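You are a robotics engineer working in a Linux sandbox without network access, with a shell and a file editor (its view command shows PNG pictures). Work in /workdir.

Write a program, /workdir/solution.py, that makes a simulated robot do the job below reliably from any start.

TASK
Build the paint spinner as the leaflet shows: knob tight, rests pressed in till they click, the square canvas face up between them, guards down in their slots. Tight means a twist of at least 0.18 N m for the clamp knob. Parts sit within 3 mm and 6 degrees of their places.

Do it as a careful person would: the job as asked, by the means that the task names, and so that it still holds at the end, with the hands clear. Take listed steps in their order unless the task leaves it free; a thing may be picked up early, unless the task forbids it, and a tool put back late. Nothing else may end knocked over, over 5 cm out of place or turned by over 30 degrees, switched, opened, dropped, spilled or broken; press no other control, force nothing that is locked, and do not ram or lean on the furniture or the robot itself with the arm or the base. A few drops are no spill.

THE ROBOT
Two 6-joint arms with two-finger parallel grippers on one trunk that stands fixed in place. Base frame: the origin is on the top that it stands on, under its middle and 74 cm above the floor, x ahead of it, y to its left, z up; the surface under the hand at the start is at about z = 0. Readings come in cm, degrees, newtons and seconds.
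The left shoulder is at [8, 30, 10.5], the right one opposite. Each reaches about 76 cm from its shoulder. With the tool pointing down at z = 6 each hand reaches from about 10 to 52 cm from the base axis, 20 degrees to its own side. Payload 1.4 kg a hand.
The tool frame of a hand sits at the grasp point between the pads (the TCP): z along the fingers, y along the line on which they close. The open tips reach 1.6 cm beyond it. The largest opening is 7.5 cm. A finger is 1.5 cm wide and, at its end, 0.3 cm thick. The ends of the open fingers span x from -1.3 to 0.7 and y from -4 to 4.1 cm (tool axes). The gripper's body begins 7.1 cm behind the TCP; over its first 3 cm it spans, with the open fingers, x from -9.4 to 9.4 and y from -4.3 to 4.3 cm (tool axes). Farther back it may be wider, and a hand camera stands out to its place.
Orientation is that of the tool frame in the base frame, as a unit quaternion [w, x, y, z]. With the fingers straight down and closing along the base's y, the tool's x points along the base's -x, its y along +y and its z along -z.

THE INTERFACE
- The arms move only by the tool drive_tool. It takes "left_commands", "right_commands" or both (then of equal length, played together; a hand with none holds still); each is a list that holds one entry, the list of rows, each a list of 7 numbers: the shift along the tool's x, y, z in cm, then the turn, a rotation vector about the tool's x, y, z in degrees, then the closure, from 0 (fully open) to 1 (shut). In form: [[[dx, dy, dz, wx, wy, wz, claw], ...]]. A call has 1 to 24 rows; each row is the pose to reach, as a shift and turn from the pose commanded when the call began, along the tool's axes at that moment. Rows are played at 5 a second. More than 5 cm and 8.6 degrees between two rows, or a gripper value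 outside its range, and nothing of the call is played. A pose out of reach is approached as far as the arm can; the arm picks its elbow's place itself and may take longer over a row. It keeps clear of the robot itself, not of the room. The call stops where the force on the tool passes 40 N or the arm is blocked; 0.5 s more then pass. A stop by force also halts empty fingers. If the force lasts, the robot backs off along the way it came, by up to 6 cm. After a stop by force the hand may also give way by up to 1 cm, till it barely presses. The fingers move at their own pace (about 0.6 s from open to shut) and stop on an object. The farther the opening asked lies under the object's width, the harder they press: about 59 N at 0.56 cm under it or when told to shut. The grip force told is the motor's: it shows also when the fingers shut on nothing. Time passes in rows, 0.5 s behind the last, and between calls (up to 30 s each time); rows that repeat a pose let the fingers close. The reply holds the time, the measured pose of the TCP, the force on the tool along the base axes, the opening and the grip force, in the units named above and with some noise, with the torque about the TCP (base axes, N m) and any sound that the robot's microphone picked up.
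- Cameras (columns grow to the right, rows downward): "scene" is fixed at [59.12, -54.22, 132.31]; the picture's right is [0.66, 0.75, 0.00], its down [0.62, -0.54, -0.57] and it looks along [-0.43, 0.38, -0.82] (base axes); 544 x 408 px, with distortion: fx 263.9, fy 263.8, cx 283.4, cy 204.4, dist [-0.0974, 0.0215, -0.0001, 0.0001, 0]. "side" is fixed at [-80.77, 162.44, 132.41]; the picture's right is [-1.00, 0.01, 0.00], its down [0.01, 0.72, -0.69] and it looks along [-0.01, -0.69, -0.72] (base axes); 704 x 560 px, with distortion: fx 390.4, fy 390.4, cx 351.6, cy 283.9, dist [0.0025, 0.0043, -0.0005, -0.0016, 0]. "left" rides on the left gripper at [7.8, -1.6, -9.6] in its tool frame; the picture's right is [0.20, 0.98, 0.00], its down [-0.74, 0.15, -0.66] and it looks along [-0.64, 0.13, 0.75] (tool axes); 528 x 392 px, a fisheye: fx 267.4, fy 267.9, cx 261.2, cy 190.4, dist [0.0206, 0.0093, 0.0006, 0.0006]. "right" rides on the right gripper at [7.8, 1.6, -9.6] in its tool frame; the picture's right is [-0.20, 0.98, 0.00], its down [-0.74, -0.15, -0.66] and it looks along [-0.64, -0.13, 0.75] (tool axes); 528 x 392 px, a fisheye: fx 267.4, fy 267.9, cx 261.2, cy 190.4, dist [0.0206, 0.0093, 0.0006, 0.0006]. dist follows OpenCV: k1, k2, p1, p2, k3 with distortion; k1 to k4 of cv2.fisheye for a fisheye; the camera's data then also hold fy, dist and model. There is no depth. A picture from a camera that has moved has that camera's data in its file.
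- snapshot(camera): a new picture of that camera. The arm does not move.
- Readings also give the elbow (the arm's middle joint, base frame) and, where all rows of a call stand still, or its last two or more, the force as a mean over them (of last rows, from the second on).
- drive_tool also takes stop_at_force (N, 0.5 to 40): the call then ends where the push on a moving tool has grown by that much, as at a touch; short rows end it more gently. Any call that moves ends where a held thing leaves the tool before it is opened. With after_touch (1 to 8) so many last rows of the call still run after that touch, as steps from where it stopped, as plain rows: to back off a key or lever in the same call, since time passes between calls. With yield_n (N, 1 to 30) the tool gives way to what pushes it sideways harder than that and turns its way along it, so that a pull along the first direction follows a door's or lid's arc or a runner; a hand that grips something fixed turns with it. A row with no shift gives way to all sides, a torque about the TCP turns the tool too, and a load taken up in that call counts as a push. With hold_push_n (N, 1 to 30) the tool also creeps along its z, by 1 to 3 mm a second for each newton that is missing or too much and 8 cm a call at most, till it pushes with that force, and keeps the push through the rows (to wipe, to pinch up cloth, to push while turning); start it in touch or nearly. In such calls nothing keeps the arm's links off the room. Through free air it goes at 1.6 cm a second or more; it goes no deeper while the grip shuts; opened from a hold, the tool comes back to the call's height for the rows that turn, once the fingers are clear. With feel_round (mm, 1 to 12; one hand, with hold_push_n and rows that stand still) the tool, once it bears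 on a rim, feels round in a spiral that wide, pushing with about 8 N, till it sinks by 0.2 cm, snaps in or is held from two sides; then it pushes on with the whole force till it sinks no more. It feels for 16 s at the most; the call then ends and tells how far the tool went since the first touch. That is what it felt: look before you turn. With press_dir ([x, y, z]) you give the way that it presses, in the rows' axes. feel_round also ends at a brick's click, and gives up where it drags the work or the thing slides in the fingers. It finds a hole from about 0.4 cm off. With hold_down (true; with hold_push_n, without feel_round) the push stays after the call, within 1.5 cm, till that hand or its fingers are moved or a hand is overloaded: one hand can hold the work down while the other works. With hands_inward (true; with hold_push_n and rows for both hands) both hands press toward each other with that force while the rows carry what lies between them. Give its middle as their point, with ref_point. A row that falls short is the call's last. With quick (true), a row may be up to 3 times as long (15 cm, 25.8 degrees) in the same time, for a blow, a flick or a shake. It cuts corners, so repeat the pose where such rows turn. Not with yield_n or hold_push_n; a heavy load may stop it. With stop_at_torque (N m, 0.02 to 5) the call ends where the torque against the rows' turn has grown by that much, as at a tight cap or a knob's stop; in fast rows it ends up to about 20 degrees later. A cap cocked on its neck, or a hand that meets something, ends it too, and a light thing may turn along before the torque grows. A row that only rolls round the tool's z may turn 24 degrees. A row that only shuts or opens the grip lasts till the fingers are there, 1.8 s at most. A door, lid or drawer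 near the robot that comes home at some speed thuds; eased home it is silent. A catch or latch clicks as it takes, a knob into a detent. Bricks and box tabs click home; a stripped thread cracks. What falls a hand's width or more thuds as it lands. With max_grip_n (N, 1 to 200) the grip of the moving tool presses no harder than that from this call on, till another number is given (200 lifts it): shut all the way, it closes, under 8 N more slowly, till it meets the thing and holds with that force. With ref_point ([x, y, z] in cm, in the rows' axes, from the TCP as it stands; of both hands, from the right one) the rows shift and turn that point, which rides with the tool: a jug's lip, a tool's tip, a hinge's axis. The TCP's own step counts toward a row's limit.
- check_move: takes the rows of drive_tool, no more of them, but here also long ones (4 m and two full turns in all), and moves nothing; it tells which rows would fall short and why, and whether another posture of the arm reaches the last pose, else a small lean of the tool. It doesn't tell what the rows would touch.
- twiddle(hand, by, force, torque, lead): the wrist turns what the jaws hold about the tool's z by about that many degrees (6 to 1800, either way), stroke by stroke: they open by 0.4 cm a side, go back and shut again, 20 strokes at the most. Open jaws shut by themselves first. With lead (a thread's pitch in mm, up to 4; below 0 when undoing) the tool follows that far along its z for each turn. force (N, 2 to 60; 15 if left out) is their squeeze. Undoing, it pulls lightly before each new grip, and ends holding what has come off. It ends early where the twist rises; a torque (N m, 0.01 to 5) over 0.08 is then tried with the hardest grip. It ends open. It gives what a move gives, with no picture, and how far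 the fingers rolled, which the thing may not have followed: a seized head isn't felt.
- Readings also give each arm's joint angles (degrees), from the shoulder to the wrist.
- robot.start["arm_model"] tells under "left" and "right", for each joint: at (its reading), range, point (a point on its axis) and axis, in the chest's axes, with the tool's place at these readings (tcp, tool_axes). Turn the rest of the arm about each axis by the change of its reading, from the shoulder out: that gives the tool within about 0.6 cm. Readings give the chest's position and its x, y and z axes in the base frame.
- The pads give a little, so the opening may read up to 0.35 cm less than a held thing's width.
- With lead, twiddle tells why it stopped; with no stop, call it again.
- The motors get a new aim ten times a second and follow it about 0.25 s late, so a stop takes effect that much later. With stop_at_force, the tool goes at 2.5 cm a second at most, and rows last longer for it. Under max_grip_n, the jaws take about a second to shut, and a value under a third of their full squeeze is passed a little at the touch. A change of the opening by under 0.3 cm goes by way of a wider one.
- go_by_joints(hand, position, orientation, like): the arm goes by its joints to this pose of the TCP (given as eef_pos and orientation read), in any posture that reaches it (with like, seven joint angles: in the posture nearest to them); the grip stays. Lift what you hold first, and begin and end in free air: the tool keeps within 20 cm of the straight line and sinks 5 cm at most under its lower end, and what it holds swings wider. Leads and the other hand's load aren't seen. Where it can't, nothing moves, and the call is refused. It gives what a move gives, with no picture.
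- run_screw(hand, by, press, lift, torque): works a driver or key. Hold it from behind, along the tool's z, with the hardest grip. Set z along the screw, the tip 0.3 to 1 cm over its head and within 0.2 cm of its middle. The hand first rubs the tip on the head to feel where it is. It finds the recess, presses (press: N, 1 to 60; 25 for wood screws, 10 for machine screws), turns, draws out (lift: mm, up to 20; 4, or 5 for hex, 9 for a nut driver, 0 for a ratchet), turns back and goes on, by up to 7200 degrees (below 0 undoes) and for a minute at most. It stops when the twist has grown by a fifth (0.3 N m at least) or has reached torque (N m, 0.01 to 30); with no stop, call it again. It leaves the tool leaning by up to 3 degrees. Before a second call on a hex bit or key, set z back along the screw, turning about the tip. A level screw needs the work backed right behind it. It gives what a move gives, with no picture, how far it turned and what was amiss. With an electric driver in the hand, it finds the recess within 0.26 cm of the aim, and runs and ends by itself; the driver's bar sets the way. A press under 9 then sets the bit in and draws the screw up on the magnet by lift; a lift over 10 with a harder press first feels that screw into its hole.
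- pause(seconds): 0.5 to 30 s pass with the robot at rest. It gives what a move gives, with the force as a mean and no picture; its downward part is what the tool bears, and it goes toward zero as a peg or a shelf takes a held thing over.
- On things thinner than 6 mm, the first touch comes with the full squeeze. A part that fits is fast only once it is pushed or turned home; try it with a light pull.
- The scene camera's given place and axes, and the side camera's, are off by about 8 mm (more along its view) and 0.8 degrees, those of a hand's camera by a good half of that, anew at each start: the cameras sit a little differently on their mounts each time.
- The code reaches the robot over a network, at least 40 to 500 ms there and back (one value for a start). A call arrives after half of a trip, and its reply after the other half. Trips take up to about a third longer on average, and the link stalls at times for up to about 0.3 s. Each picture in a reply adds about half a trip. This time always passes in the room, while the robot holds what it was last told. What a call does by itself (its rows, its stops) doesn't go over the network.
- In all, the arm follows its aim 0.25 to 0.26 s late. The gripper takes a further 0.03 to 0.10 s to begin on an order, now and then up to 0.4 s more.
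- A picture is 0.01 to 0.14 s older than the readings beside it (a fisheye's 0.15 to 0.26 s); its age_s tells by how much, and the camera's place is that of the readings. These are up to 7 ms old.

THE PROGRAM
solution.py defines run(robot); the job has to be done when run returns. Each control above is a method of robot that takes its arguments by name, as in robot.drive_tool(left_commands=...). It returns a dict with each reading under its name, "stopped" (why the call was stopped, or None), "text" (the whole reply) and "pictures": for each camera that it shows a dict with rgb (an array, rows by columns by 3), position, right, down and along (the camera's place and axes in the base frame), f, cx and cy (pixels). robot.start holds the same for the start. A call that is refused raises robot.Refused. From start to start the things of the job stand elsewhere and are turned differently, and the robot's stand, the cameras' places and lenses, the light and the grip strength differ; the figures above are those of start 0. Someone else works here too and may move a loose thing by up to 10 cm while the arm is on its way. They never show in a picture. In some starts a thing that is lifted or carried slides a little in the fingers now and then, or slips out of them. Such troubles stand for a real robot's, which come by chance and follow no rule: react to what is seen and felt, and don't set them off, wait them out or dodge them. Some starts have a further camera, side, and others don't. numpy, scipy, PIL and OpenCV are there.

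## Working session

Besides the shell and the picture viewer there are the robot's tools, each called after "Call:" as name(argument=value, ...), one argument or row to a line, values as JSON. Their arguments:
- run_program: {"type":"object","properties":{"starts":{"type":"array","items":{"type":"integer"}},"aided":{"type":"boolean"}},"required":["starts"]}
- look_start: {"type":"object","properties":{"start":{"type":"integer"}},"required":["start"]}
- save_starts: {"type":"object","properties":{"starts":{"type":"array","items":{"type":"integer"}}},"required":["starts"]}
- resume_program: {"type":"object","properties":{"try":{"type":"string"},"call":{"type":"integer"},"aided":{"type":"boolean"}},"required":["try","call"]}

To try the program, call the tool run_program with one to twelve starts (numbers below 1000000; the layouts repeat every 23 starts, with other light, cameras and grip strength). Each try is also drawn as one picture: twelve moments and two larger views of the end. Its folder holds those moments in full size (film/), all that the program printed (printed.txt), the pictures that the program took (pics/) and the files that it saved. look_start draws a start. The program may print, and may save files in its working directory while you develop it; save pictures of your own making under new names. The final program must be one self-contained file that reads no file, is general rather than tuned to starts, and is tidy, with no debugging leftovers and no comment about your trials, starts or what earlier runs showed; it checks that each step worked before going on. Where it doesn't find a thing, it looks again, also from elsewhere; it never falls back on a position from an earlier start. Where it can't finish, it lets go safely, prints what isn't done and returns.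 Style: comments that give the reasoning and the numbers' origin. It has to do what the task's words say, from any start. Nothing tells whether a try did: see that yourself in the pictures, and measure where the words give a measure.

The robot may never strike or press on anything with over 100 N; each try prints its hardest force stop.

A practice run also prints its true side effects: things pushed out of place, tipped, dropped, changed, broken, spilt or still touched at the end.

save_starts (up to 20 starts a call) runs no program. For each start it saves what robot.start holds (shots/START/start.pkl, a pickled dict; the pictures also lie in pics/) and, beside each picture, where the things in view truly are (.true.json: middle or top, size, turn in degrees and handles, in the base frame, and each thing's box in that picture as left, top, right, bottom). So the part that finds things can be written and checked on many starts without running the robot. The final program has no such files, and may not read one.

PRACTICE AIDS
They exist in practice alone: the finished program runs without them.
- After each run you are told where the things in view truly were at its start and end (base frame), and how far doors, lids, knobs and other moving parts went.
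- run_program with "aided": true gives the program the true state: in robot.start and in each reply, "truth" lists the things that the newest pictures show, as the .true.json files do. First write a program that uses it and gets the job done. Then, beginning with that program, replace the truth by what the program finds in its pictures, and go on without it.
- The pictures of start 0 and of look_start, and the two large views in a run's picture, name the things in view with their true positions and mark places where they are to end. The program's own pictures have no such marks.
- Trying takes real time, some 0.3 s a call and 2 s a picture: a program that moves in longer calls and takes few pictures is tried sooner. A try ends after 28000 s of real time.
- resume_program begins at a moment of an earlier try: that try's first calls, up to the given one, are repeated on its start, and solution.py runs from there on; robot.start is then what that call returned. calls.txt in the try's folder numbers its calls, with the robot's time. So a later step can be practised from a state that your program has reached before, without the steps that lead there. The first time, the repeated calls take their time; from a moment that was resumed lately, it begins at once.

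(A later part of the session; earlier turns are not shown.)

View /workdir/dev/a.png

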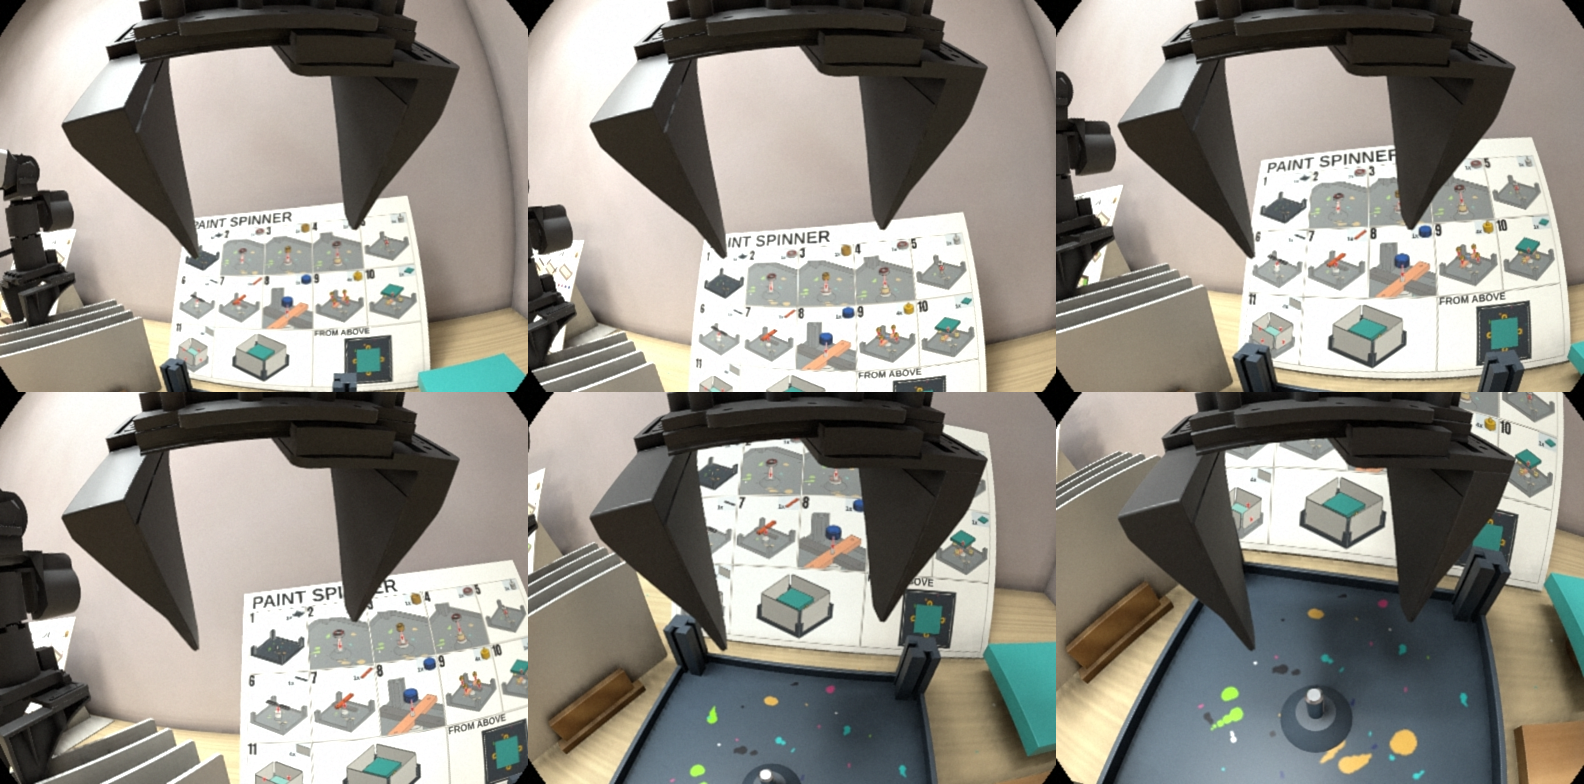

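```bash
cd /workdir; cat > dev/t4.py <<'E'
import pickle,numpy as np
from scipy.spatial.transform import Rotation as Rot
np.set_printoptions(precision=3,suppress=True,linewidth=150)
def at(m,q):
    R=np.eye(3);t=np.zeros(3);P=[];A=[]
    for a,p,q0,qq in zip(m['axis'],m['point'],m['at'],q):
        a=np.array(a);p=np.array(p)
        P.append(R@p+t);A.append(R@a)
        if np.linalg.norm(a)>0:
            r=Rot.from_rotvec(a/np.linalg.norm(a)*np.radians(qq-q0)).as_matrix()
            t=t+R@(p-r@p);R=R@r
    return np.array(P),np.array(A),R@np.array(m['tcp'])+t,R@np.array(m['tool_axes']).T
for h in('left','right'):
    o=[at(pickle.load(open(f'shots/{s}/start.pkl','rb'))['arm_model'][h],[0,0,0,90,90,90,0]) for s in range(23)]
    for i in range(4):
        x=np.array([a[i] for a in o]);print(x.mean(0),x.std(0).max())
E
python3 dev/t4.py
```

```text
[[ 6.    30.    -4.09 ]
 [ 8.    29.998  0.   ]
 [ 8.    29.998  0.   ]
 [ 8.    29.998 26.404]
 [32.499 29.998 32.403]
 [36.447 30.    25.003]
 [32.498 30.001 21.473]] 0.0037153814265779924
[[ 0.  0. -1.]
 [-0.  1.  0.]
 [ 0.  0.  0.]
 [-0.  1.  0.]
 [-0.  1. -0.]
 [ 1.  0. -0.]
 [ 0. -0.  1.]] 8.641399357734467e-05
[28.097 30.     8.373] 0.003589252621304899
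[[-1. -0. -0.]
 [-0.  1.  0.]
 [ 0.  0. -1.]] 8.641399357734491e-05
[[  6.    -30.     -4.09 ]
 [  7.999 -29.998   0.   ]
 [  7.999 -29.998   0.   ]
 [  7.999 -29.997  26.404]
 [ 32.5   -29.997  32.403]
 [ 36.45  -30.     25.004]
 [ 32.499 -30.     21.473]] 0.003626462601252035
[[ 0.  0.  1.]
 [-0.  1.  0.]
 [ 0.  0.  0.]
 [-0.  1.  0.]
 [-0.  1.  0.]
 [-1. -0.  0.]
 [-0. -0. -1.]] 9.225092610659986e-05
[ 28.1   -30.001   8.373] 0.004922056000348883
[[-1. -0. -0.]
 [-0.  1. -0.]
 [ 0. -0. -1.]] 9.921586324586123e-05
```

```bash
cd /workdir; mkdir -p dev/x; cat > dev/x/lib0.py <<'E'
import time, pickle, numpy as np
from scipy.spatial.transform import Rotation as Rot
np.set_printoptions(precision=2,suppress=True,linewidth=170)
def Rq(q): return Rot.from_quat([q[1],q[2],q[3],q[0]]).as_matrix()
def qR(R):
    q=Rot.from_matrix(R).as_quat(); return [float(x) for x in (q[3],q[0],q[1],q[2])]
def rx(a): c,s=np.cos(np.radians(a)),np.sin(np.radians(a)); return np.array([[1,0,0],[0,c,-s],[0,s,c]])
def ry(a): c,s=np.cos(np.radians(a)),np.sin(np.radians(a)); return np.array([[c,0,s],[0,1,0],[-s,0,c]])
def rz(a): c,s=np.cos(np.radians(a)),np.sin(np.radians(a)); return np.array([[c,-s,0],[s,c,0],[0,0,1]])
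DOWN=np.diag([-1.,1,-1])
SIDE={'left':1,'right':-1}
def orient(yaw,lean=0,az=None):
    az=yaw if az is None else az
    return rz(az)@ry(-lean)@rz(yaw-az)@DOWN
def fk(h,a):
    R1=rz(a[0]); p=np.array([6,30*SIDE[h],10.5])+R1@[2,0,0]
    p=p+R1@ry(a[1])@[0,0,26.404]
    p=p+R1@ry(a[1]+a[2]-90)@[24.5,0,6]
    R=R1@ry(a[1]+a[2]+a[3]-180); p=p+R@[0,0,-7.4]
    R=R@rx(-a[4])@DOWN@rz(a[5])
    return p+R@[4.4,0,16.63],R
def ik(h,p,R):
    w=np.array(p)-R@[4.4,0,16.63]-[6,30*SIDE[h],10.5]
    a0=np.degrees(np.arctan2(w[1],w[0])); M=rz(-a0)@R; z=M[:,2]
    a4=np.degrees(np.arcsin(-z[1])); s=np.degrees(np.arctan2(-z[0],-z[2]))
    N=(ry(s)@rx(-a4)@DOWN).T@M; a5=np.degrees(np.arctan2(N[1,0],N[0,0]))
    v=rz(-a0)@w-[2,0,0]-ry(s)@[0,0,-7.4]
    L1,L2=26.404,np.hypot(24.5,6); d=np.hypot(v[0],v[2]); c=(d*d-L1*L1-L2*L2)/(2*L1*L2)
    if abs(c)>1: return None
    e=np.arccos(c); a1=np.degrees(np.arctan2(v[0],v[2])-np.arctan2(L2*np.sin(e),L1+L2*c))
    a2=np.degrees(e+np.arctan2(6,24.5))
    return np.array([a0,a1,a2,s+180-a1-a2,a4,a5])
def jr(h,r):
    q=r[h+'_joint angles']; s=-SIDE[h]
    return np.array([s*q[0],q[1],q[3],q[4],s*(q[5]-90),s*q[6]])
LO=np.array([-148,-88,2,-88,-88,-118]);HI=np.array([148,118,175,88,88,118])
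class Dev:
    def __init__(s,robot):
        s.robot=robot; s.log=[('start',{},robot.start,None)]; s.r=robot.start
        s.cmd={h:(np.array(s.r[h+'_eef_pos']),Rq(s.r[h+'_orientation'])) for h in SIDE}; s.claw={h:0 for h in SIDE}
    def call(s,n,**k):
        try: r=getattr(s.robot,n)(**k)
        except s.robot.Refused as e:
            print('REFUSED',n,e); return None
        if 'time' in r and 'right_eef_pos' in r: s.r=r
        if r.get('stopped'): print('STOPPED',r['stopped'])
        s.log.append((n,k,r,dict(s.cmd))); return r
    def pose(s,h): return np.array(s.r[h+'_eef_pos']),Rq(s.r[h+'_orientation'])
    def gj(s,h,p,R):
        old=s.cmd[h]; s.cmd[h]=(np.array(p,float),R)
        if s.call('go_by_joints',hand=h,position=[float(x) for x in p],orientation=qR(R)) is None: s.cmd[h]=old
    def rows(s,h,poses,**k):
        p0,R0=s.cmd[h]
        rows=[[float(x) for x in [*(R0.T@(p-p0)),*Rot.from_matrix(R0.T@R).as_rotvec(degrees=True),s.claw[h]]] for p,R in poses]
        s.cmd[h]=poses[-1]
        return s.call('drive_tool',**{h+'_commands':[rows]},**k)
    def mj(s,h,a,n=None,hold=0,**k):
        a0=ik(h,*s.cmd[h]); a=np.array(a,float); n=n or 1
        while True:
            P=[fk(h,a0+(a-a0)*i/n) for i in range(n+1)]
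            if all(np.linalg.norm(A[0]-B[0])<4.5 and Rot.from_matrix(A[1].T@B[1]).magnitude()<np.radians(8) for A,B in zip(P,P[1:])): break
            n+=1
        P=P[1:]+[P[-1]]*hold
        for i in range(0,len(P),20): r=s.rows(h,P[i:i+20],**k)
        return r
    def mp(s,h,p,R,**k):
        a=ik(h,p,R)
        if a is None or (a<LO).any() or (a>HI).any(): print('unreachable',p,a); return None
        return s.mj(h,a,**k)
    def snap(s,c): return s.call('snapshot',camera=c)
    def save(s): pickle.dump(s.log,open('log.pkl','wb'))
E
cat > dev/x/e1.py <<'E'
def run(robot):
    D=Dev(robot); h='right'
    D.mj('left',[30,-30,80,80,0,0])
    for p in [(52,5,18),(52,-3,18),(52,-11,18),(50,3,13),(50,-4,12),(50,-11,13)]:
        D.mp(h,p,orient(10,50 if p[2]>15 else 35)); D.snap(h)
    D.mp(h,(40,-8,22),orient(20,35))
    a0=np.array([10,5,75,70,0,0.])
    D.mj(h,a0)
    def rep(tag):
        ac=ik(h,*D.cmd[h]); print(tag,D.r['time'],'err',jr(h,D.r)-ac,'F',np.array(D.r[h+'_wrist_force']),np.array(D.r[h+'_wrist_torque']),'fk',fk(h,jr(h,D.r))[0]-D.pose(h)[0])
    for d in [3,6,9,8.5,8,7.5,7,6.5,6,5.5,5,4.5,4,3.8,3.6,3.4,0,-3,0,3]:
        D.mj(h,a0+d); rep(d)
    D.call('pause',seconds=2); rep('pause')
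    D.mj(h,a0+3,hold=4); rep('hold')
    D.gj(h,*fk(h,a0+9)); rep('gj')
    for d in [9,6,3,0,3,6]:
        D.mj(h,a0+d,n=4); rep(d)
    D.save()
E
cat dev/x/lib0.py dev/x/e1.py > solution.py; python3 - <<'E'
exec(open('dev/x/lib0.py').read())
d=pickle.load(open('runs/003_start3/log.pkl','rb'))
for n,k,r in d:
    if 'right_eef_pos' in r:
        h='right'
        print(jr(h,r),ik(h,r[h+'_eef_pos'],Rq(r[h+'_orientation']))-jr(h,r))
r=pickle.load(open('shots/10/start.pkl','rb'));h='left';print(jr(h,r),ik(h,r[h+'_eef_pos'],Rq(r[h+'_orientation']))-jr(h,r))
E
```

```text
[ 0.3 25.3 67.6 85.9 -0.4  0.7] [ 0.   -0.01 -0.02  0.09 -0.05  0.07]
[ 29.3 -14.6  92.9  54.1   6.3   5.4] [ 0.02  0.07 -0.07  0.06 -0.01 -0.04]
[28.5  6.4 65.3 62.   6.5  5.7] [ 0.05 -0.01  0.07 -0.13  0.04  0.1 ]
[36.4 11.8 78.1 48.5 10.6 10.9] [-0.03 -0.04  0.1  -0.13 -0.01  0.02]
[31.6  7.  83.6 48.1 20.1 21.6] [-0.03 -0.12  0.1  -0.07 -0.05 -0.03]
[44.2 28.7 44.9 62.6 17.2 18.5] [-0.04 -0.12  0.18 -0.23 -0.05 -0.11]
[32.6 33.7 51.1 82.7  4.3 13.4] [-0.03  0.05  0.01  0.02 -0.02 -0.07]
[33.7 45.4 46.7 86.9  0.5 13.1] [-0.03 -0.04  0.01 -0.02 -0.04  0.05]
[33.7 45.4 46.7 87.   0.4 13.2] [ 0.03 -0.07  0.05 -0.08 -0.09  0.02]
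[16.6 24.  73.6 81.9 -0.5 16. ] [-0.   -0.01 -0.01  0.02  0.05  0.14]
```

Call:
run_program(
  starts=[3],
)

```text
start 3: the program ran to its end; ended at 50 s after 44 calls; force stops 0; side effects: none; picture: runs/004_start3/film.png
truly, at the start (base frame, cm): spinner base middle [37.9, -5.6, 3.8], turned -90.0 degrees; ball bearing middle [17.3, 3.3, 1.2], turned -94.0 degrees; ball bearing middle [30.7, -42.1, 0.4], turned 88.0 degrees; brass spacer middle [12.3, 1.3, 0.7], turned 29.0 degrees; spinner hub middle [14.8, -34.3, 3.1], turned 111.0 degrees; black spinner arm middle [15.6, 4.6, 0.6], turned 91.0 degrees; orange spinner arm middle [23.3, 19.5, 0.6], turned -86.0 degrees; square canvas middle [46.8, -33.0, 4.2], turned -87.0 degrees; splash guard middle [45.2, 25.8, 7.5], turned -24.0 degrees; splash guard middle [43.6, 22.1, 7.5], turned -24.0 degrees; splash guard middle [42.0, 18.4, 7.5], turned -24.0 degrees; splash guard middle [40.4, 14.8, 7.5], turned -24.0 degrees; clamp knob middle [35.0, -36.3, 2.2], turned -24.0 degrees; canvas rest middle [24.1, -30.4, 2.2], turned 92.0 degrees; canvas rest middle [29.9, -30.2, 2.2], turned 92.0 degrees; canvas rest middle [24.3, -36.2, 2.2], turned 92.0 degrees
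truly, at the end (base frame, cm): spinner base middle [37.9, -5.6, 3.8], turned -90.0 degrees; ball bearing middle [17.3, 3.3, 1.2], turned -94.0 degrees; ball bearing middle [30.7, -42.1, 0.4], turned 88.0 degrees; brass spacer middle [12.3, 1.3, 0.7], turned 29.0 degrees; spinner hub middle [14.8, -34.3, 3.1], turned 111.0 degrees; black spinner arm middle [15.6, 4.6, 0.6], turned 91.0 degrees; orange spinner arm middle [23.3, 19.5, 0.6], turned -86.0 degrees; square canvas middle [46.8, -33.0, 4.2], turned -87.0 degrees; splash guard middle [45.3, 26.0, 7.5], turned -24.0 degrees; splash guard middle [43.6, 22.1, 7.5], turned -24.0 degrees; splash guard middle [42.0, 18.4, 7.5], turned -24.0 degrees; splash guard middle [40.4, 14.8, 7.5], turned -24.0 degrees; clamp knob middle [35.0, -36.3, 2.2], turned -24.0 degrees; canvas rest middle [24.1, -30.4, 2.2], turned 92.0 degrees; canvas rest middle [29.9, -30.2, 2.2], turned 92.0 degrees; canvas rest middle [24.3, -36.2, 2.2], turned 92.0 degrees
]
7.5 21.7 err [ 0.3  0.5 -0.1  0.7  0.7  0.6] F [-0.5 -0.7 -1.4] [-0.02  0.02 -0.06] fk [-0.   -0.01 -0.01]
7 22.6 err [0.1 0.2 0.1 0.6 0.4 0.6] F [1.3 1.  0.3] [ 0.    0.03 -0.02] fk [ 0.01  0.01 -0.01]
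6.5 23.6 err [ 0.3  0.4 -0.3  0.8  0.6  0.8] F [ 0.   0.4 -1. ] [-0.03  0.02 -0.05] fk [-0.02  0.01 -0.01]
6 24.5 err [ 0.2  0.3 -0.   0.6  0.7  0.8] F [ 0.4  0.6 -2.5] [-0.04  0.   -0.03] fk [ 0.02  0.01 -0.01]
5.5 25.5 err [ 0.1  0.6 -0.3  0.9  0.5  0.7] F [ 0.   1.1 -2.4] [-0.04  0.02  0.01] fk [ 0.01 -0.01 -0.05]
5 26.4 err [ 0.1  0.6 -0.4  0.9  0.6  0.6] F [1.9 0.7 0. ] [-0.05  0.02 -0.02] fk [-0.   -0.04 -0.01]
4.5 27.3 err [ 0.3  0.4 -0.1  0.7  0.7  0.5] F [ 0.4 -1.  -1.1] [-0.03  0.07 -0.03] fk [ 0.02  0.03 -0.04]
4 28.3 err [0.  0.2 0.2 0.5 0.5 0.4] F [ 0.   0.  -1.7] [-0.07  0.07 -0.06] fk [ 0.   -0.02  0.02]
3.8 29.2 err [ 0.2  0.4 -0.1  0.7  0.6  0.6] F [ 0.6  0.5 -1.5] [ 0.    0.04 -0.02] fk [ 0.   -0.01 -0.02]
3.6 30.2 err [ 0.   0.5 -0.3  0.8  0.4  0.6] F [2.4 0.2 0.2] [-0.06  0.02 -0.02] fk [-0.04 -0.01  0.01]
3.4 31.1 err [ 0.2  0.4 -0.1  0.7  0.6  0.7] F [-0.7  0.7 -2.7] [-0.02  0.01 -0.02] fk [ 0.01 -0.01 -0.01]
0 32.2 err [ 0.2  0.2 -0.1  1.1  0.9  0.8] F [-0.1  1.2 -0.7] [-0.01  0.03 -0.05] fk [ 0.02 -0.02  0.02]
-3 33.3 err [ 0.2  0.4 -0.   0.9  0.9  0.9] F [ 0.1  0.1 -1.6] [ 0.01  0.06 -0.03] fk [-0.   -0.02 -0.02]
0 34.4 err [ 0.1 -0.2 -0.2 -0.8 -0.5 -0.4] F [ 0.  -0.7  1.1] [ 0.03 -0.05  0.05] fk [-0.01  0.03  0.04]
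3 35.5 err [-0.1 -0.1 -0.3 -0.7 -0.6 -0.8] F [-1.3 -1.  -0.4] [ 0.03 -0.05  0.07] fk [0.01 0.01 0.02]
pause 38.2 err [ 0.   0.1 -0.3 -0.3 -0.2 -0.4] F [-1.4 -1.2 -0.2] [ 0.02 -0.02  0.06] fk [ 0.01 -0.   -0.03]
hold 39.9 err [ 0.   0.1 -0.3 -0.3 -0.2 -0.4] F [-1.1 -1.3 -0.3] [ 0.03 -0.01  0.05] fk [ 0.01 -0.   -0.02]
gj 40.9 err [-0.2 -0.3 -0.2 -1.1 -1.3 -1.1] F [ 0.4  0.2 -0.3] [ 0.   -0.02  0.02] fk [ 0.01 -0.01  0.02]
9 42.4 err [-0.  -0.2 -0.1 -0.4 -0.5 -0.7] F [ 0.3 -0.8  1.3] [ 0.01 -0.01  0.02] fk [-0.01  0.03  0.01]
6 43.9 err [0.2 0.1 0.3 0.5 0.5 0.6] F [ 0.2  0.  -1.3] [-0.03  0.05 -0.04] fk [-0.    0.01  0.02]
3 45.4 err [0.  0.1 0.3 0.5 0.7 0.8] F [-0.7  0.1 -1.5] [-0.03  0.06 -0.09] fk [ 0.02 -0.02  0.01]
0 46.9 err [0.1 0.2 0.4 0.6 0.6 0.4] F [ 0.   0.7 -1.2] [ 0.    0.03 -0.06] fk [ 0.   -0.01 -0.05]
3 48.4 err [-0.1 -0.1 -0.4 -0.4 -0.7 -0.8] F [ 0.1 -1.1  0.6] [-0.03  0.02  0.04] fk [-0.   -0.03 -0.02]
6 49.9 err [-0.1 -0.2 -0.  -0.7 -0.7 -0.7] F [-0.2 -0.8  1.1] [ 0.02 -0.05  0.05] fk [0.02 0.   0.  ]
```

```bash
cd /workdir; head -8 runs/004_start3/printed.txt; python3 - <<'E'
import cv2,numpy as np,glob
fs=sorted(glob.glob('runs/004_start3/pics/*_right.png'))[1:]
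ims=[cv2.resize(cv2.imread(f)[::-1,::-1][130:],None,fx=1.6,fy=1.6,interpolation=cv2.INTER_CUBIC) for f in fs]
cv2.imwrite('dev/a.png',np.vstack([np.hstack(ims[:2]),np.hstack(ims[2:4]),np.hstack(ims[4:6])]))
E
```

```text
3 16.8 err [ 0.1 -0.1 -0.3 -0.6 -0.6 -0.6] F [ 0.  -0.8  0.8] [ 0.01 -0.01  0.05] fk [0.01 0.02 0.01]
6 17.9 err [-0.2 -0.1 -0.  -1.  -0.8 -0.7] F [ 0.1 -0.3  1.4] [ 0.03 -0.03  0.04] fk [-0.   -0.01  0.03]
9 19.0 err [-0.  -0.1 -0.1 -0.8 -0.7 -0.7] F [ 0.2 -0.2  1.6] [ 0.02 -0.03  0.05] fk [-0.    0.03  0.02]
8.5 19.9 err [ 0.1  0.4 -0.2  0.   0.  -0.1] F [-0.3  0.3 -1.7] [ 0.02 -0.02  0.03] fk [-0.01  0.01  0.02]
8 20.8 err [ 0.1  0.4 -0.2  0.4  0.3  0.4] F [ 1.   0.6 -0.9] [-0.05  0.02 -0.03] fk [0.03 0.06 0.04]
7.5 21.7 err [ 0.3  0.5 -0.1  0.7  0.7  0.6] F [-0.5 -0.7 -1.4] [-0.02  0.02 -0.06] fk [-0.   -0.01 -0.01]
7 22.6 err [0.1 0.2 0.1 0.6 0.4 0.6] F [1.3 1.  0.3] [ 0.    0.03 -0.02] fk [ 0.01  0.01 -0.01]
6.5 23.6 err [ 0.3  0.4 -0.3  0.8  0.6  0.8] F [ 0.   0.4 -1. ] [-0.03  0.02 -0.05] fk [-0.02  0.01 -0.01]
```

View /workdir/dev/a.png

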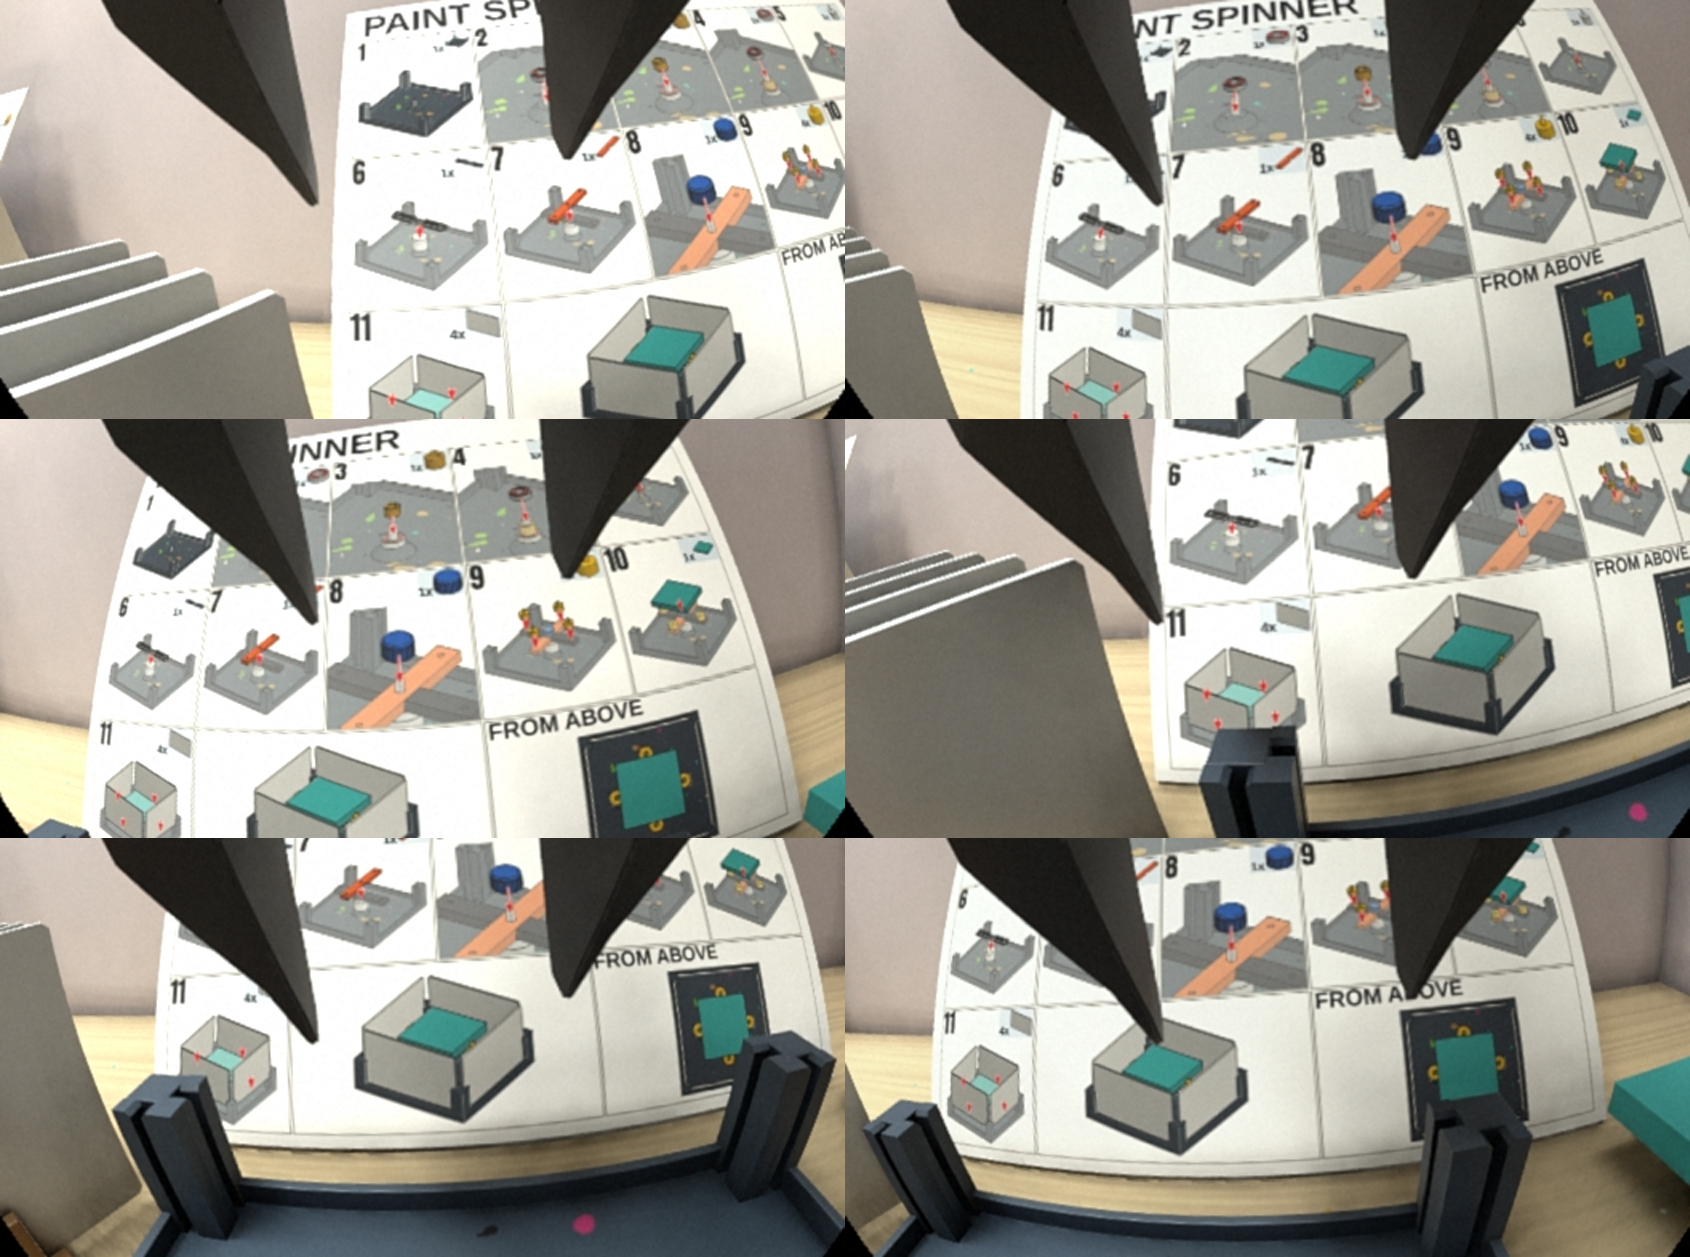

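```bash
cd /workdir; cat > dev/x/e2.py <<'E'
def run(robot):
    D=Dev(robot); rng=np.random.default_rng(1)
    B=[np.array(t['centre']) for t in robot.start['truth'] if t['name']=='spinner base'][0]; B[2]=1
    park={'left':[30,-35,85,75,0,0],'right':[-20,-35,85,75,0,0]}
    for h in SIDE:
        a=jr(h,D.r); D.mj(h,a+[0,-12,-3,0,0,0]); D.mj(h,park[h])
    for h in ('right','left'):
        A=[]
        tries=0
        while len(A)<(60 if h=='right' else 30) and tries<200000:
            tries+=1
            p=B+[rng.uniform(-14,8),rng.uniform(-14,14),rng.uniform(8,25)]
            R=orient(rng.uniform(-140,140),rng.uniform(0,35),rng.uniform(0,360))
            a=ik(h,p,R)
            if a is None or (a<LO+2).any() or (a>HI-2).any(): continue
            c=p+R@[7.8,-1.6*SIDE[h],-9.6]; v=R.T@(B-c); v/=np.linalg.norm(v)
            if v@[-.35,0,.94]<np.cos(np.radians(22)): continue
            if (p[1]>B[1]+4 or h=='left') and p[2]<19: continue
            if p[2]<13 and np.abs(p-B)[:2].max()>6: continue
            A.append(a)
        D.mp(h,B+[-4,0,25],orient(-SIDE[h]*30,40,np.degrees(np.arctan2(B[1]-30*SIDE[h],B[0]-6))))
        for a in A:
            D.mj(h,a,hold=3); D.snap(h)
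        D.mj(h,jr(h,D.r)+[0,-15,0,0,0,0]); D.mj(h,park[h])
    h='right'
    for cl in (0,.25,.5,.75,1,0):
        for h in SIDE:
            D.claw[h]=cl; D.mj(h,park[h],hold=4); D.snap(h)
    D.save()
E
cat dev/x/lib0.py dev/x/e2.py > solution.py
```

```text
(no output)
```

Call:
run_program(
  starts=[3,5,10],
  aided=true,
)

```text
start 3: the program ran to its end; ended at 399 s after 229 calls; force stops 0; side effects: none; picture: runs/005_start3/film.png
truly, at the start (base frame, cm): spinner base middle [37.9, -5.6, 3.8], turned -90.0 degrees; ball bearing middle [17.3, 3.3, 1.2], turned -94.0 degrees; ball bearing middle [30.7, -42.1, 0.4], turned 88.0 degrees; brass spacer middle [12.3, 1.3, 0.7], turned 29.0 degrees; spinner hub middle [14.8, -34.3, 3.1], turned 111.0 degrees; black spinner arm middle [15.6, 4.6, 0.6], turned 91.0 degrees; orange spinner arm middle [23.3, 19.5, 0.6], turned -86.0 degrees; square canvas middle [46.8, -33.0, 4.2], turned -87.0 degrees; splash guard middle [45.2, 25.8, 7.5], turned -24.0 degrees; splash guard middle [43.6, 22.1, 7.5], turned -24.0 degrees; splash guard middle [42.0, 18.4, 7.5], turned -24.0 degrees; splash guard middle [40.4, 14.8, 7.5], turned -24.0 degrees; clamp knob middle [35.0, -36.3, 2.2], turned -24.0 degrees; canvas rest middle [24.1, -30.4, 2.2], turned 92.0 degrees; canvas rest middle [29.9, -30.2, 2.2], turned 92.0 degrees; canvas rest middle [24.3, -36.2, 2.2], turned 92.0 degrees
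truly, at the end (base frame, cm): spinner base middle [37.9, -5.6, 3.8], turned -90.0 degrees; ball bearing middle [17.3, 3.3, 1.2], turned -94.0 degrees; ball bearing middle [30.7, -42.1, 0.4], turned 88.0 degrees; brass spacer middle [12.3, 1.3, 0.7], turned 29.0 degrees; spinner hub middle [14.8, -34.3, 3.1], turned 111.0 degrees; black spinner arm middle [15.6, 4.6, 0.6], turned 91.0 degrees; orange spinner arm middle [23.3, 19.5, 0.6], turned -86.0 degrees; square canvas middle [46.8, -33.0, 4.2], turned -87.0 degrees; splash guard middle [45.2, 25.8, 7.5], turned -24.0 degrees; splash guard middle [43.6, 22.1, 7.5], turned -24.0 degrees; splash guard middle [42.0, 18.4, 7.5], turned -24.0 degrees; splash guard middle [40.4, 14.8, 7.5], turned -24.0 degrees; clamp knob middle [35.0, -36.3, 2.2], turned -24.0 degrees; canvas rest middle [24.1, -30.4, 2.2], turned 92.0 degrees; canvas rest middle [29.9, -30.2, 2.2], turned 92.0 degrees; canvas rest middle [24.3, -36.2, 2.2], turned 92.0 degrees

start 5: the program ran to its end; ended at 400 s after 229 calls; force stops 0; side effects: none; picture: runs/005_start5/film.png
truly, at the start (base frame, cm): spinner base middle [38.4, 0.1, 3.8], turned -90.0 degrees; ball bearing middle [39.2, -38.2, 0.4], turned 53.0 degrees; ball bearing middle [31.5, -19.5, 1.6], turned 34.0 degrees; brass spacer middle [18.8, 9.6, 0.7], turned 170.0 degrees; spinner hub middle [14.9, -14.1, 3.1], turned -91.0 degrees; black spinner arm middle [14.0, 24.8, 0.6], turned -86.0 degrees; orange spinner arm middle [14.1, -3.5, 0.6], turned 32.0 degrees; square canvas middle [44.4, -21.5, 4.2], turned -85.0 degrees; splash guard middle [44.0, 32.8, 7.5], turned -1.0 degrees; splash guard middle [44.0, 28.8, 7.5], turned -1.0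 degrees; splash guard middle [43.9, 24.8, 7.5], turned -1.0 degrees; splash guard middle [43.8, 20.8, 7.5], turned -1.0 degrees; clamp knob middle [37.5, -31.6, 2.2], turned -76.0 degrees; canvas rest middle [23.1, -24.0, 2.2], turned 90.0 degrees; canvas rest middle [28.9, -24.0, 2.2], turned 90.0 degrees; canvas rest middle [23.1, -29.8, 2.2], turned 90.0 degrees
truly, at the end (base frame, cm): spinner base middle [38.4, 0.1, 3.8], turned -90.0 degrees; ball bearing middle [39.2, -38.2, 0.4], turned 53.0 degrees; ball bearing middle [31.5, -19.5, 1.6], turned 34.0 degrees; brass spacer middle [18.8, 9.6, 0.7], turned 170.0 degrees; spinner hub middle [14.9, -14.1, 3.1], turned -91.0 degrees; black spinner arm middle [14.0, 24.8, 0.6], turned -86.0 degrees; orange spinner arm middle [14.1, -3.5, 0.6], turned 32.0 degrees; square canvas middle [44.4, -21.5, 4.2], turned -85.0 degrees; splash guard middle [44.0, 32.8, 7.5], turned -1.0 degrees; splash guard middle [44.0, 28.8, 7.5], turned -1.0 degrees; splash guard middle [43.9, 24.8, 7.5], turned -1.0 degrees; splash guard middle [43.8, 20.8, 7.5], turned -1.0 degrees; clamp knob middle [37.5, -31.6, 2.2], turned -76.0 degrees; canvas rest middle [23.1, -24.0, 2.2], turned 90.0 degrees; canvas rest middle [28.9, -24.0, 2.2], turned 90.0 degrees; canvas rest middle [23.1, -29.8, 2.2], turned 90.0 degrees

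start 10: the program ran to its end; ended at 354 s after 227 calls; force stops 0; side effects: none; picture: runs/005_start10/film.png
truly, at the start (base frame, cm): spinner base middle [39.5, 1.0, 3.8], turned -90.0 degrees; ball bearing middle [20.1, -10.8, 0.4], turned -48.0 degrees; ball bearing middle [52.6, -31.6, 0.4], turned -8.0 degrees; brass spacer middle [21.0, 11.8, 0.7], turned -9.0 degrees; spinner hub middle [13.6, -16.4, 3.1], turned -81.0 degrees; black spinner arm middle [15.1, 12.2, 0.6], turned -82.0 degrees; orange spinner arm middle [21.9, 2.4, 0.6], turned -86.0 degrees; square canvas middle [47.1, -21.3, 4.2], turned -89.0 degrees; splash guard middle [42.0, 34.1, 7.5], turned 3.0 degrees; splash guard middle [42.2, 30.1, 7.5], turned 3.0 degrees; splash guard middle [42.4, 26.1, 7.5], turned 3.0 degrees; splash guard middle [42.6, 22.1, 7.5], turned 3.0 degrees; clamp knob middle [36.1, -30.5, 2.2], turned 102.0 degrees; canvas rest middle [23.0, -27.3, 2.2], turned 102.0 degrees; canvas rest middle [28.6, -26.1, 2.2], turned 102.0 degrees; canvas rest middle [24.1, -33.0, 2.2], turned 102.0 degrees
truly, at the end (base frame, cm): spinner base middle [39.5, 1.0, 3.8], turned -90.0 degrees; ball bearing middle [20.1, -10.8, 0.4], turned -48.0 degrees; ball bearing middle [52.6, -31.6, 0.4], turned -8.0 degrees; brass spacer middle [21.0, 11.8, 0.7], turned -9.0 degrees; spinner hub middle [13.6, -16.4, 3.1], turned -81.0 degrees; black spinner arm middle [15.1, 12.2, 0.6], turned -82.0 degrees; orange spinner arm middle [21.9, 2.4, 0.6], turned -86.0 degrees; square canvas middle [47.1, -21.3, 4.2], turned -89.0 degrees; splash guard middle [42.0, 34.1, 7.5], turned 3.0 degrees; splash guard middle [42.2, 30.1, 7.5], turned 3.0 degrees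; splash guard middle [42.4, 26.1, 7.5], turned 3.0 degrees; splash guard middle [42.6, 22.1, 7.5], turned 3.0 degrees; clamp knob middle [36.1, -30.5, 2.2], turned 102.0 degrees; canvas rest middle [23.0, -27.3, 2.2], turned 102.0 degrees; canvas rest middle [28.6, -26.1, 2.2], turned 102.0 degrees; canvas rest middle [24.1, -33.0, 2.2], turned 102.0 degrees
```

```bash
cd /workdir; ls -la --time-style=full-iso runs/005_start*/log.pkl; df -h . | tail -1; cat runs/005_start*/printed.txt; cat > dev/x/cam0.py <<'E'
import cv2
class Cam:
    def __init__(s,pic):
        s.pic=pic; s.f=np.array([pic['f'],pic['fy']]); s.c=np.array([pic['cx'],pic['cy']]); s.k=np.array(pic['dist'])
        s.p=np.array(pic['position']); s.R=Rot.from_matrix(np.array([pic['right'],pic['down'],pic['along']]).T).as_matrix(); s.rgb=pic['rgb']
    def pc(s,X):
        r=np.hypot(X[...,0],X[...,1])+1e-12; t=np.arctan2(r,X[...,2]); t2=t*t
        d=t*(1+t2*(s.k[0]+t2*(s.k[1]+t2*(s.k[2]+t2*s.k[3]))))
        return X[...,:2]*(d/r)[...,None]*s.f+s.c
    def proj(s,X): return s.pc((X-s.p)@s.R)
    def rc(s,uv):
        m=(np.asarray(uv,float)-s.c)/s.f; d=np.linalg.norm(m,axis=-1)+1e-12; t=d.copy()
        for _ in range(6): t2=t*t; t=d/(1+t2*(s.k[0]+t2*(s.k[1]+t2*(s.k[2]+t2*s.k[3]))))
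        return np.concatenate([m*(np.sin(t)/d)[...,None],np.cos(t)[...,None]],-1)
    def ray(s,uv): return s.rc(uv)@s.R.T
    def onz(s,uv,z):
        v=s.ray(uv); return s.p+v*((z-s.p[2])/v[...,2])[...,None]
    def top(s,c,half,z,k=15):
        g=np.arange(-half,half,1/k); X=np.stack([c[0]-g[:,None]+0*g[None],c[1]-g[None]+0*g[:,None],np.full((len(g),len(g)),z)],-1)
        uv=s.proj(X).astype(np.float32); return cv2.remap(s.rgb,uv[...,0],uv[...,1],cv2.INTER_LINEAR)
def views(path):
    out=[];r=None
    for n,k,rr,cmd in pickle.load(open(path+'/log.pkl','rb')):
        if 'right_eef_pos' in rr and n!='snapshot': r=rr
        if n=='snapshot':
            h=k['camera']; c=Cam(rr['pictures'][h]); c.h=h; c.r=r; c.cmd=cmd[h]; c.rr=rr; out.append(c)
    return out
E
python3 - <<'E'
exec(open('dev/x/lib0.py').read());exec(open('dev/x/cam0.py').read())
rows=[]
for s in (3,5,10):
    V=views(f'runs/005_start{s}'); B={3:(37.9,-5.6),5:(38.4,.1),10:(39.5,1)}[s]
    rows.append(np.hstack([v.top(B,16,.6,10) for v in V[0:80:16]]))
    np.set_printoptions(precision=4)
    for h in SIDE:
      T=[(Rq(v.r[h+'_orientation']).T@(v.p-v.r[h+'_eef_pos']),Rq(v.r[h+'_orientation']).T@v.R) for v in V if v.h==h]
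      print(np.mean([t[0] for t in T],0),np.std([t[0] for t in T],0),np.mean([t[1] for t in T],0).ravel(), np.std([t[1] for t in T],0).max())
    print(V[0].f,V[0].c,V[0].k,V[-2].f,V[-2].c, V[0].rr.keys())
cv2.imwrite('dev/a.png',np.vstack(rows)[:,:,::-1])
E
```

```text
-rw-r--r-- 1 agent agent 67397761 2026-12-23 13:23:55.648612522 +0000 runs/005_start10/log.pkl
-rw-r--r-- 1 agent agent 67409017 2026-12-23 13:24:14.820613331 +0000 runs/005_start3/log.pkl
-rw-r--r-- 1 agent agent 67407785 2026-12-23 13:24:08.636613070 +0000 runs/005_start5/log.pkl
/dev/vda        252G  1.8G   80G   3% /
[ 7.8229 -1.6199 -9.497 ] [0.0456 0.0545 0.0195] [ 0.2033 -0.7384 -0.643   0.9791  0.1532  0.1337 -0.0002 -0.6567  0.7541] 0.0010483884421904112
[ 7.8307  1.654  -9.6244] [0.0495 0.0365 0.0296] [-0.2024 -0.7385 -0.6431  0.9793 -0.1527 -0.1328 -0.0001 -0.6567  0.7541] 0.0009641536661880404
[267.4 267.9] [261.2 190.4] [0.0206 0.0093 0.0006 0.0006] [267.4 267.9] [261.2 190.4] dict_keys(['stopped', 'text', 'taken', 'truth', 'pictures'])
[ 7.8579 -1.5841 -9.5415] [0.0739 0.0543 0.0328] [ 0.204  -0.7383 -0.6429  0.979   0.1539  0.1339  0.0001 -0.6567  0.7541] 0.0012120860359259925
[ 7.8515  1.6259 -9.6369] [0.033  0.0486 0.0182] [-0.2018 -0.7389 -0.6429  0.9794 -0.1521 -0.1326  0.0002 -0.6564  0.7544] 0.0009285817135259972
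[267.4 267.9] [261.2 190.4] [0.0206 0.0093 0.0006 0.0006] [267.4 267.9] [261.2 190.4] dict_keys(['stopped', 'text', 'taken', 'truth', 'pictures'])
[ 7.8426 -1.5946 -9.5553] [0.0644 0.0402 0.0239] [ 0.203  -0.7386 -0.6429  0.9792  0.153   0.1335 -0.0003 -0.6566  0.7543] 0.0007199725436028443
[ 7.846   1.6245 -9.6414] [0.0269 0.0445 0.0204] [-0.2027 -0.7386 -0.6429  0.9792 -0.1529 -0.1331  0.     -0.6566  0.7543] 0.0008397208192581482
[267.4 267.9] [261.2 190.4] [0.0206 0.0093 0.0006 0.0006] [267.4 267.9] [261.2 190.4] dict_keys(['stopped', 'text', 'taken', 'truth', 'pictures'])
```

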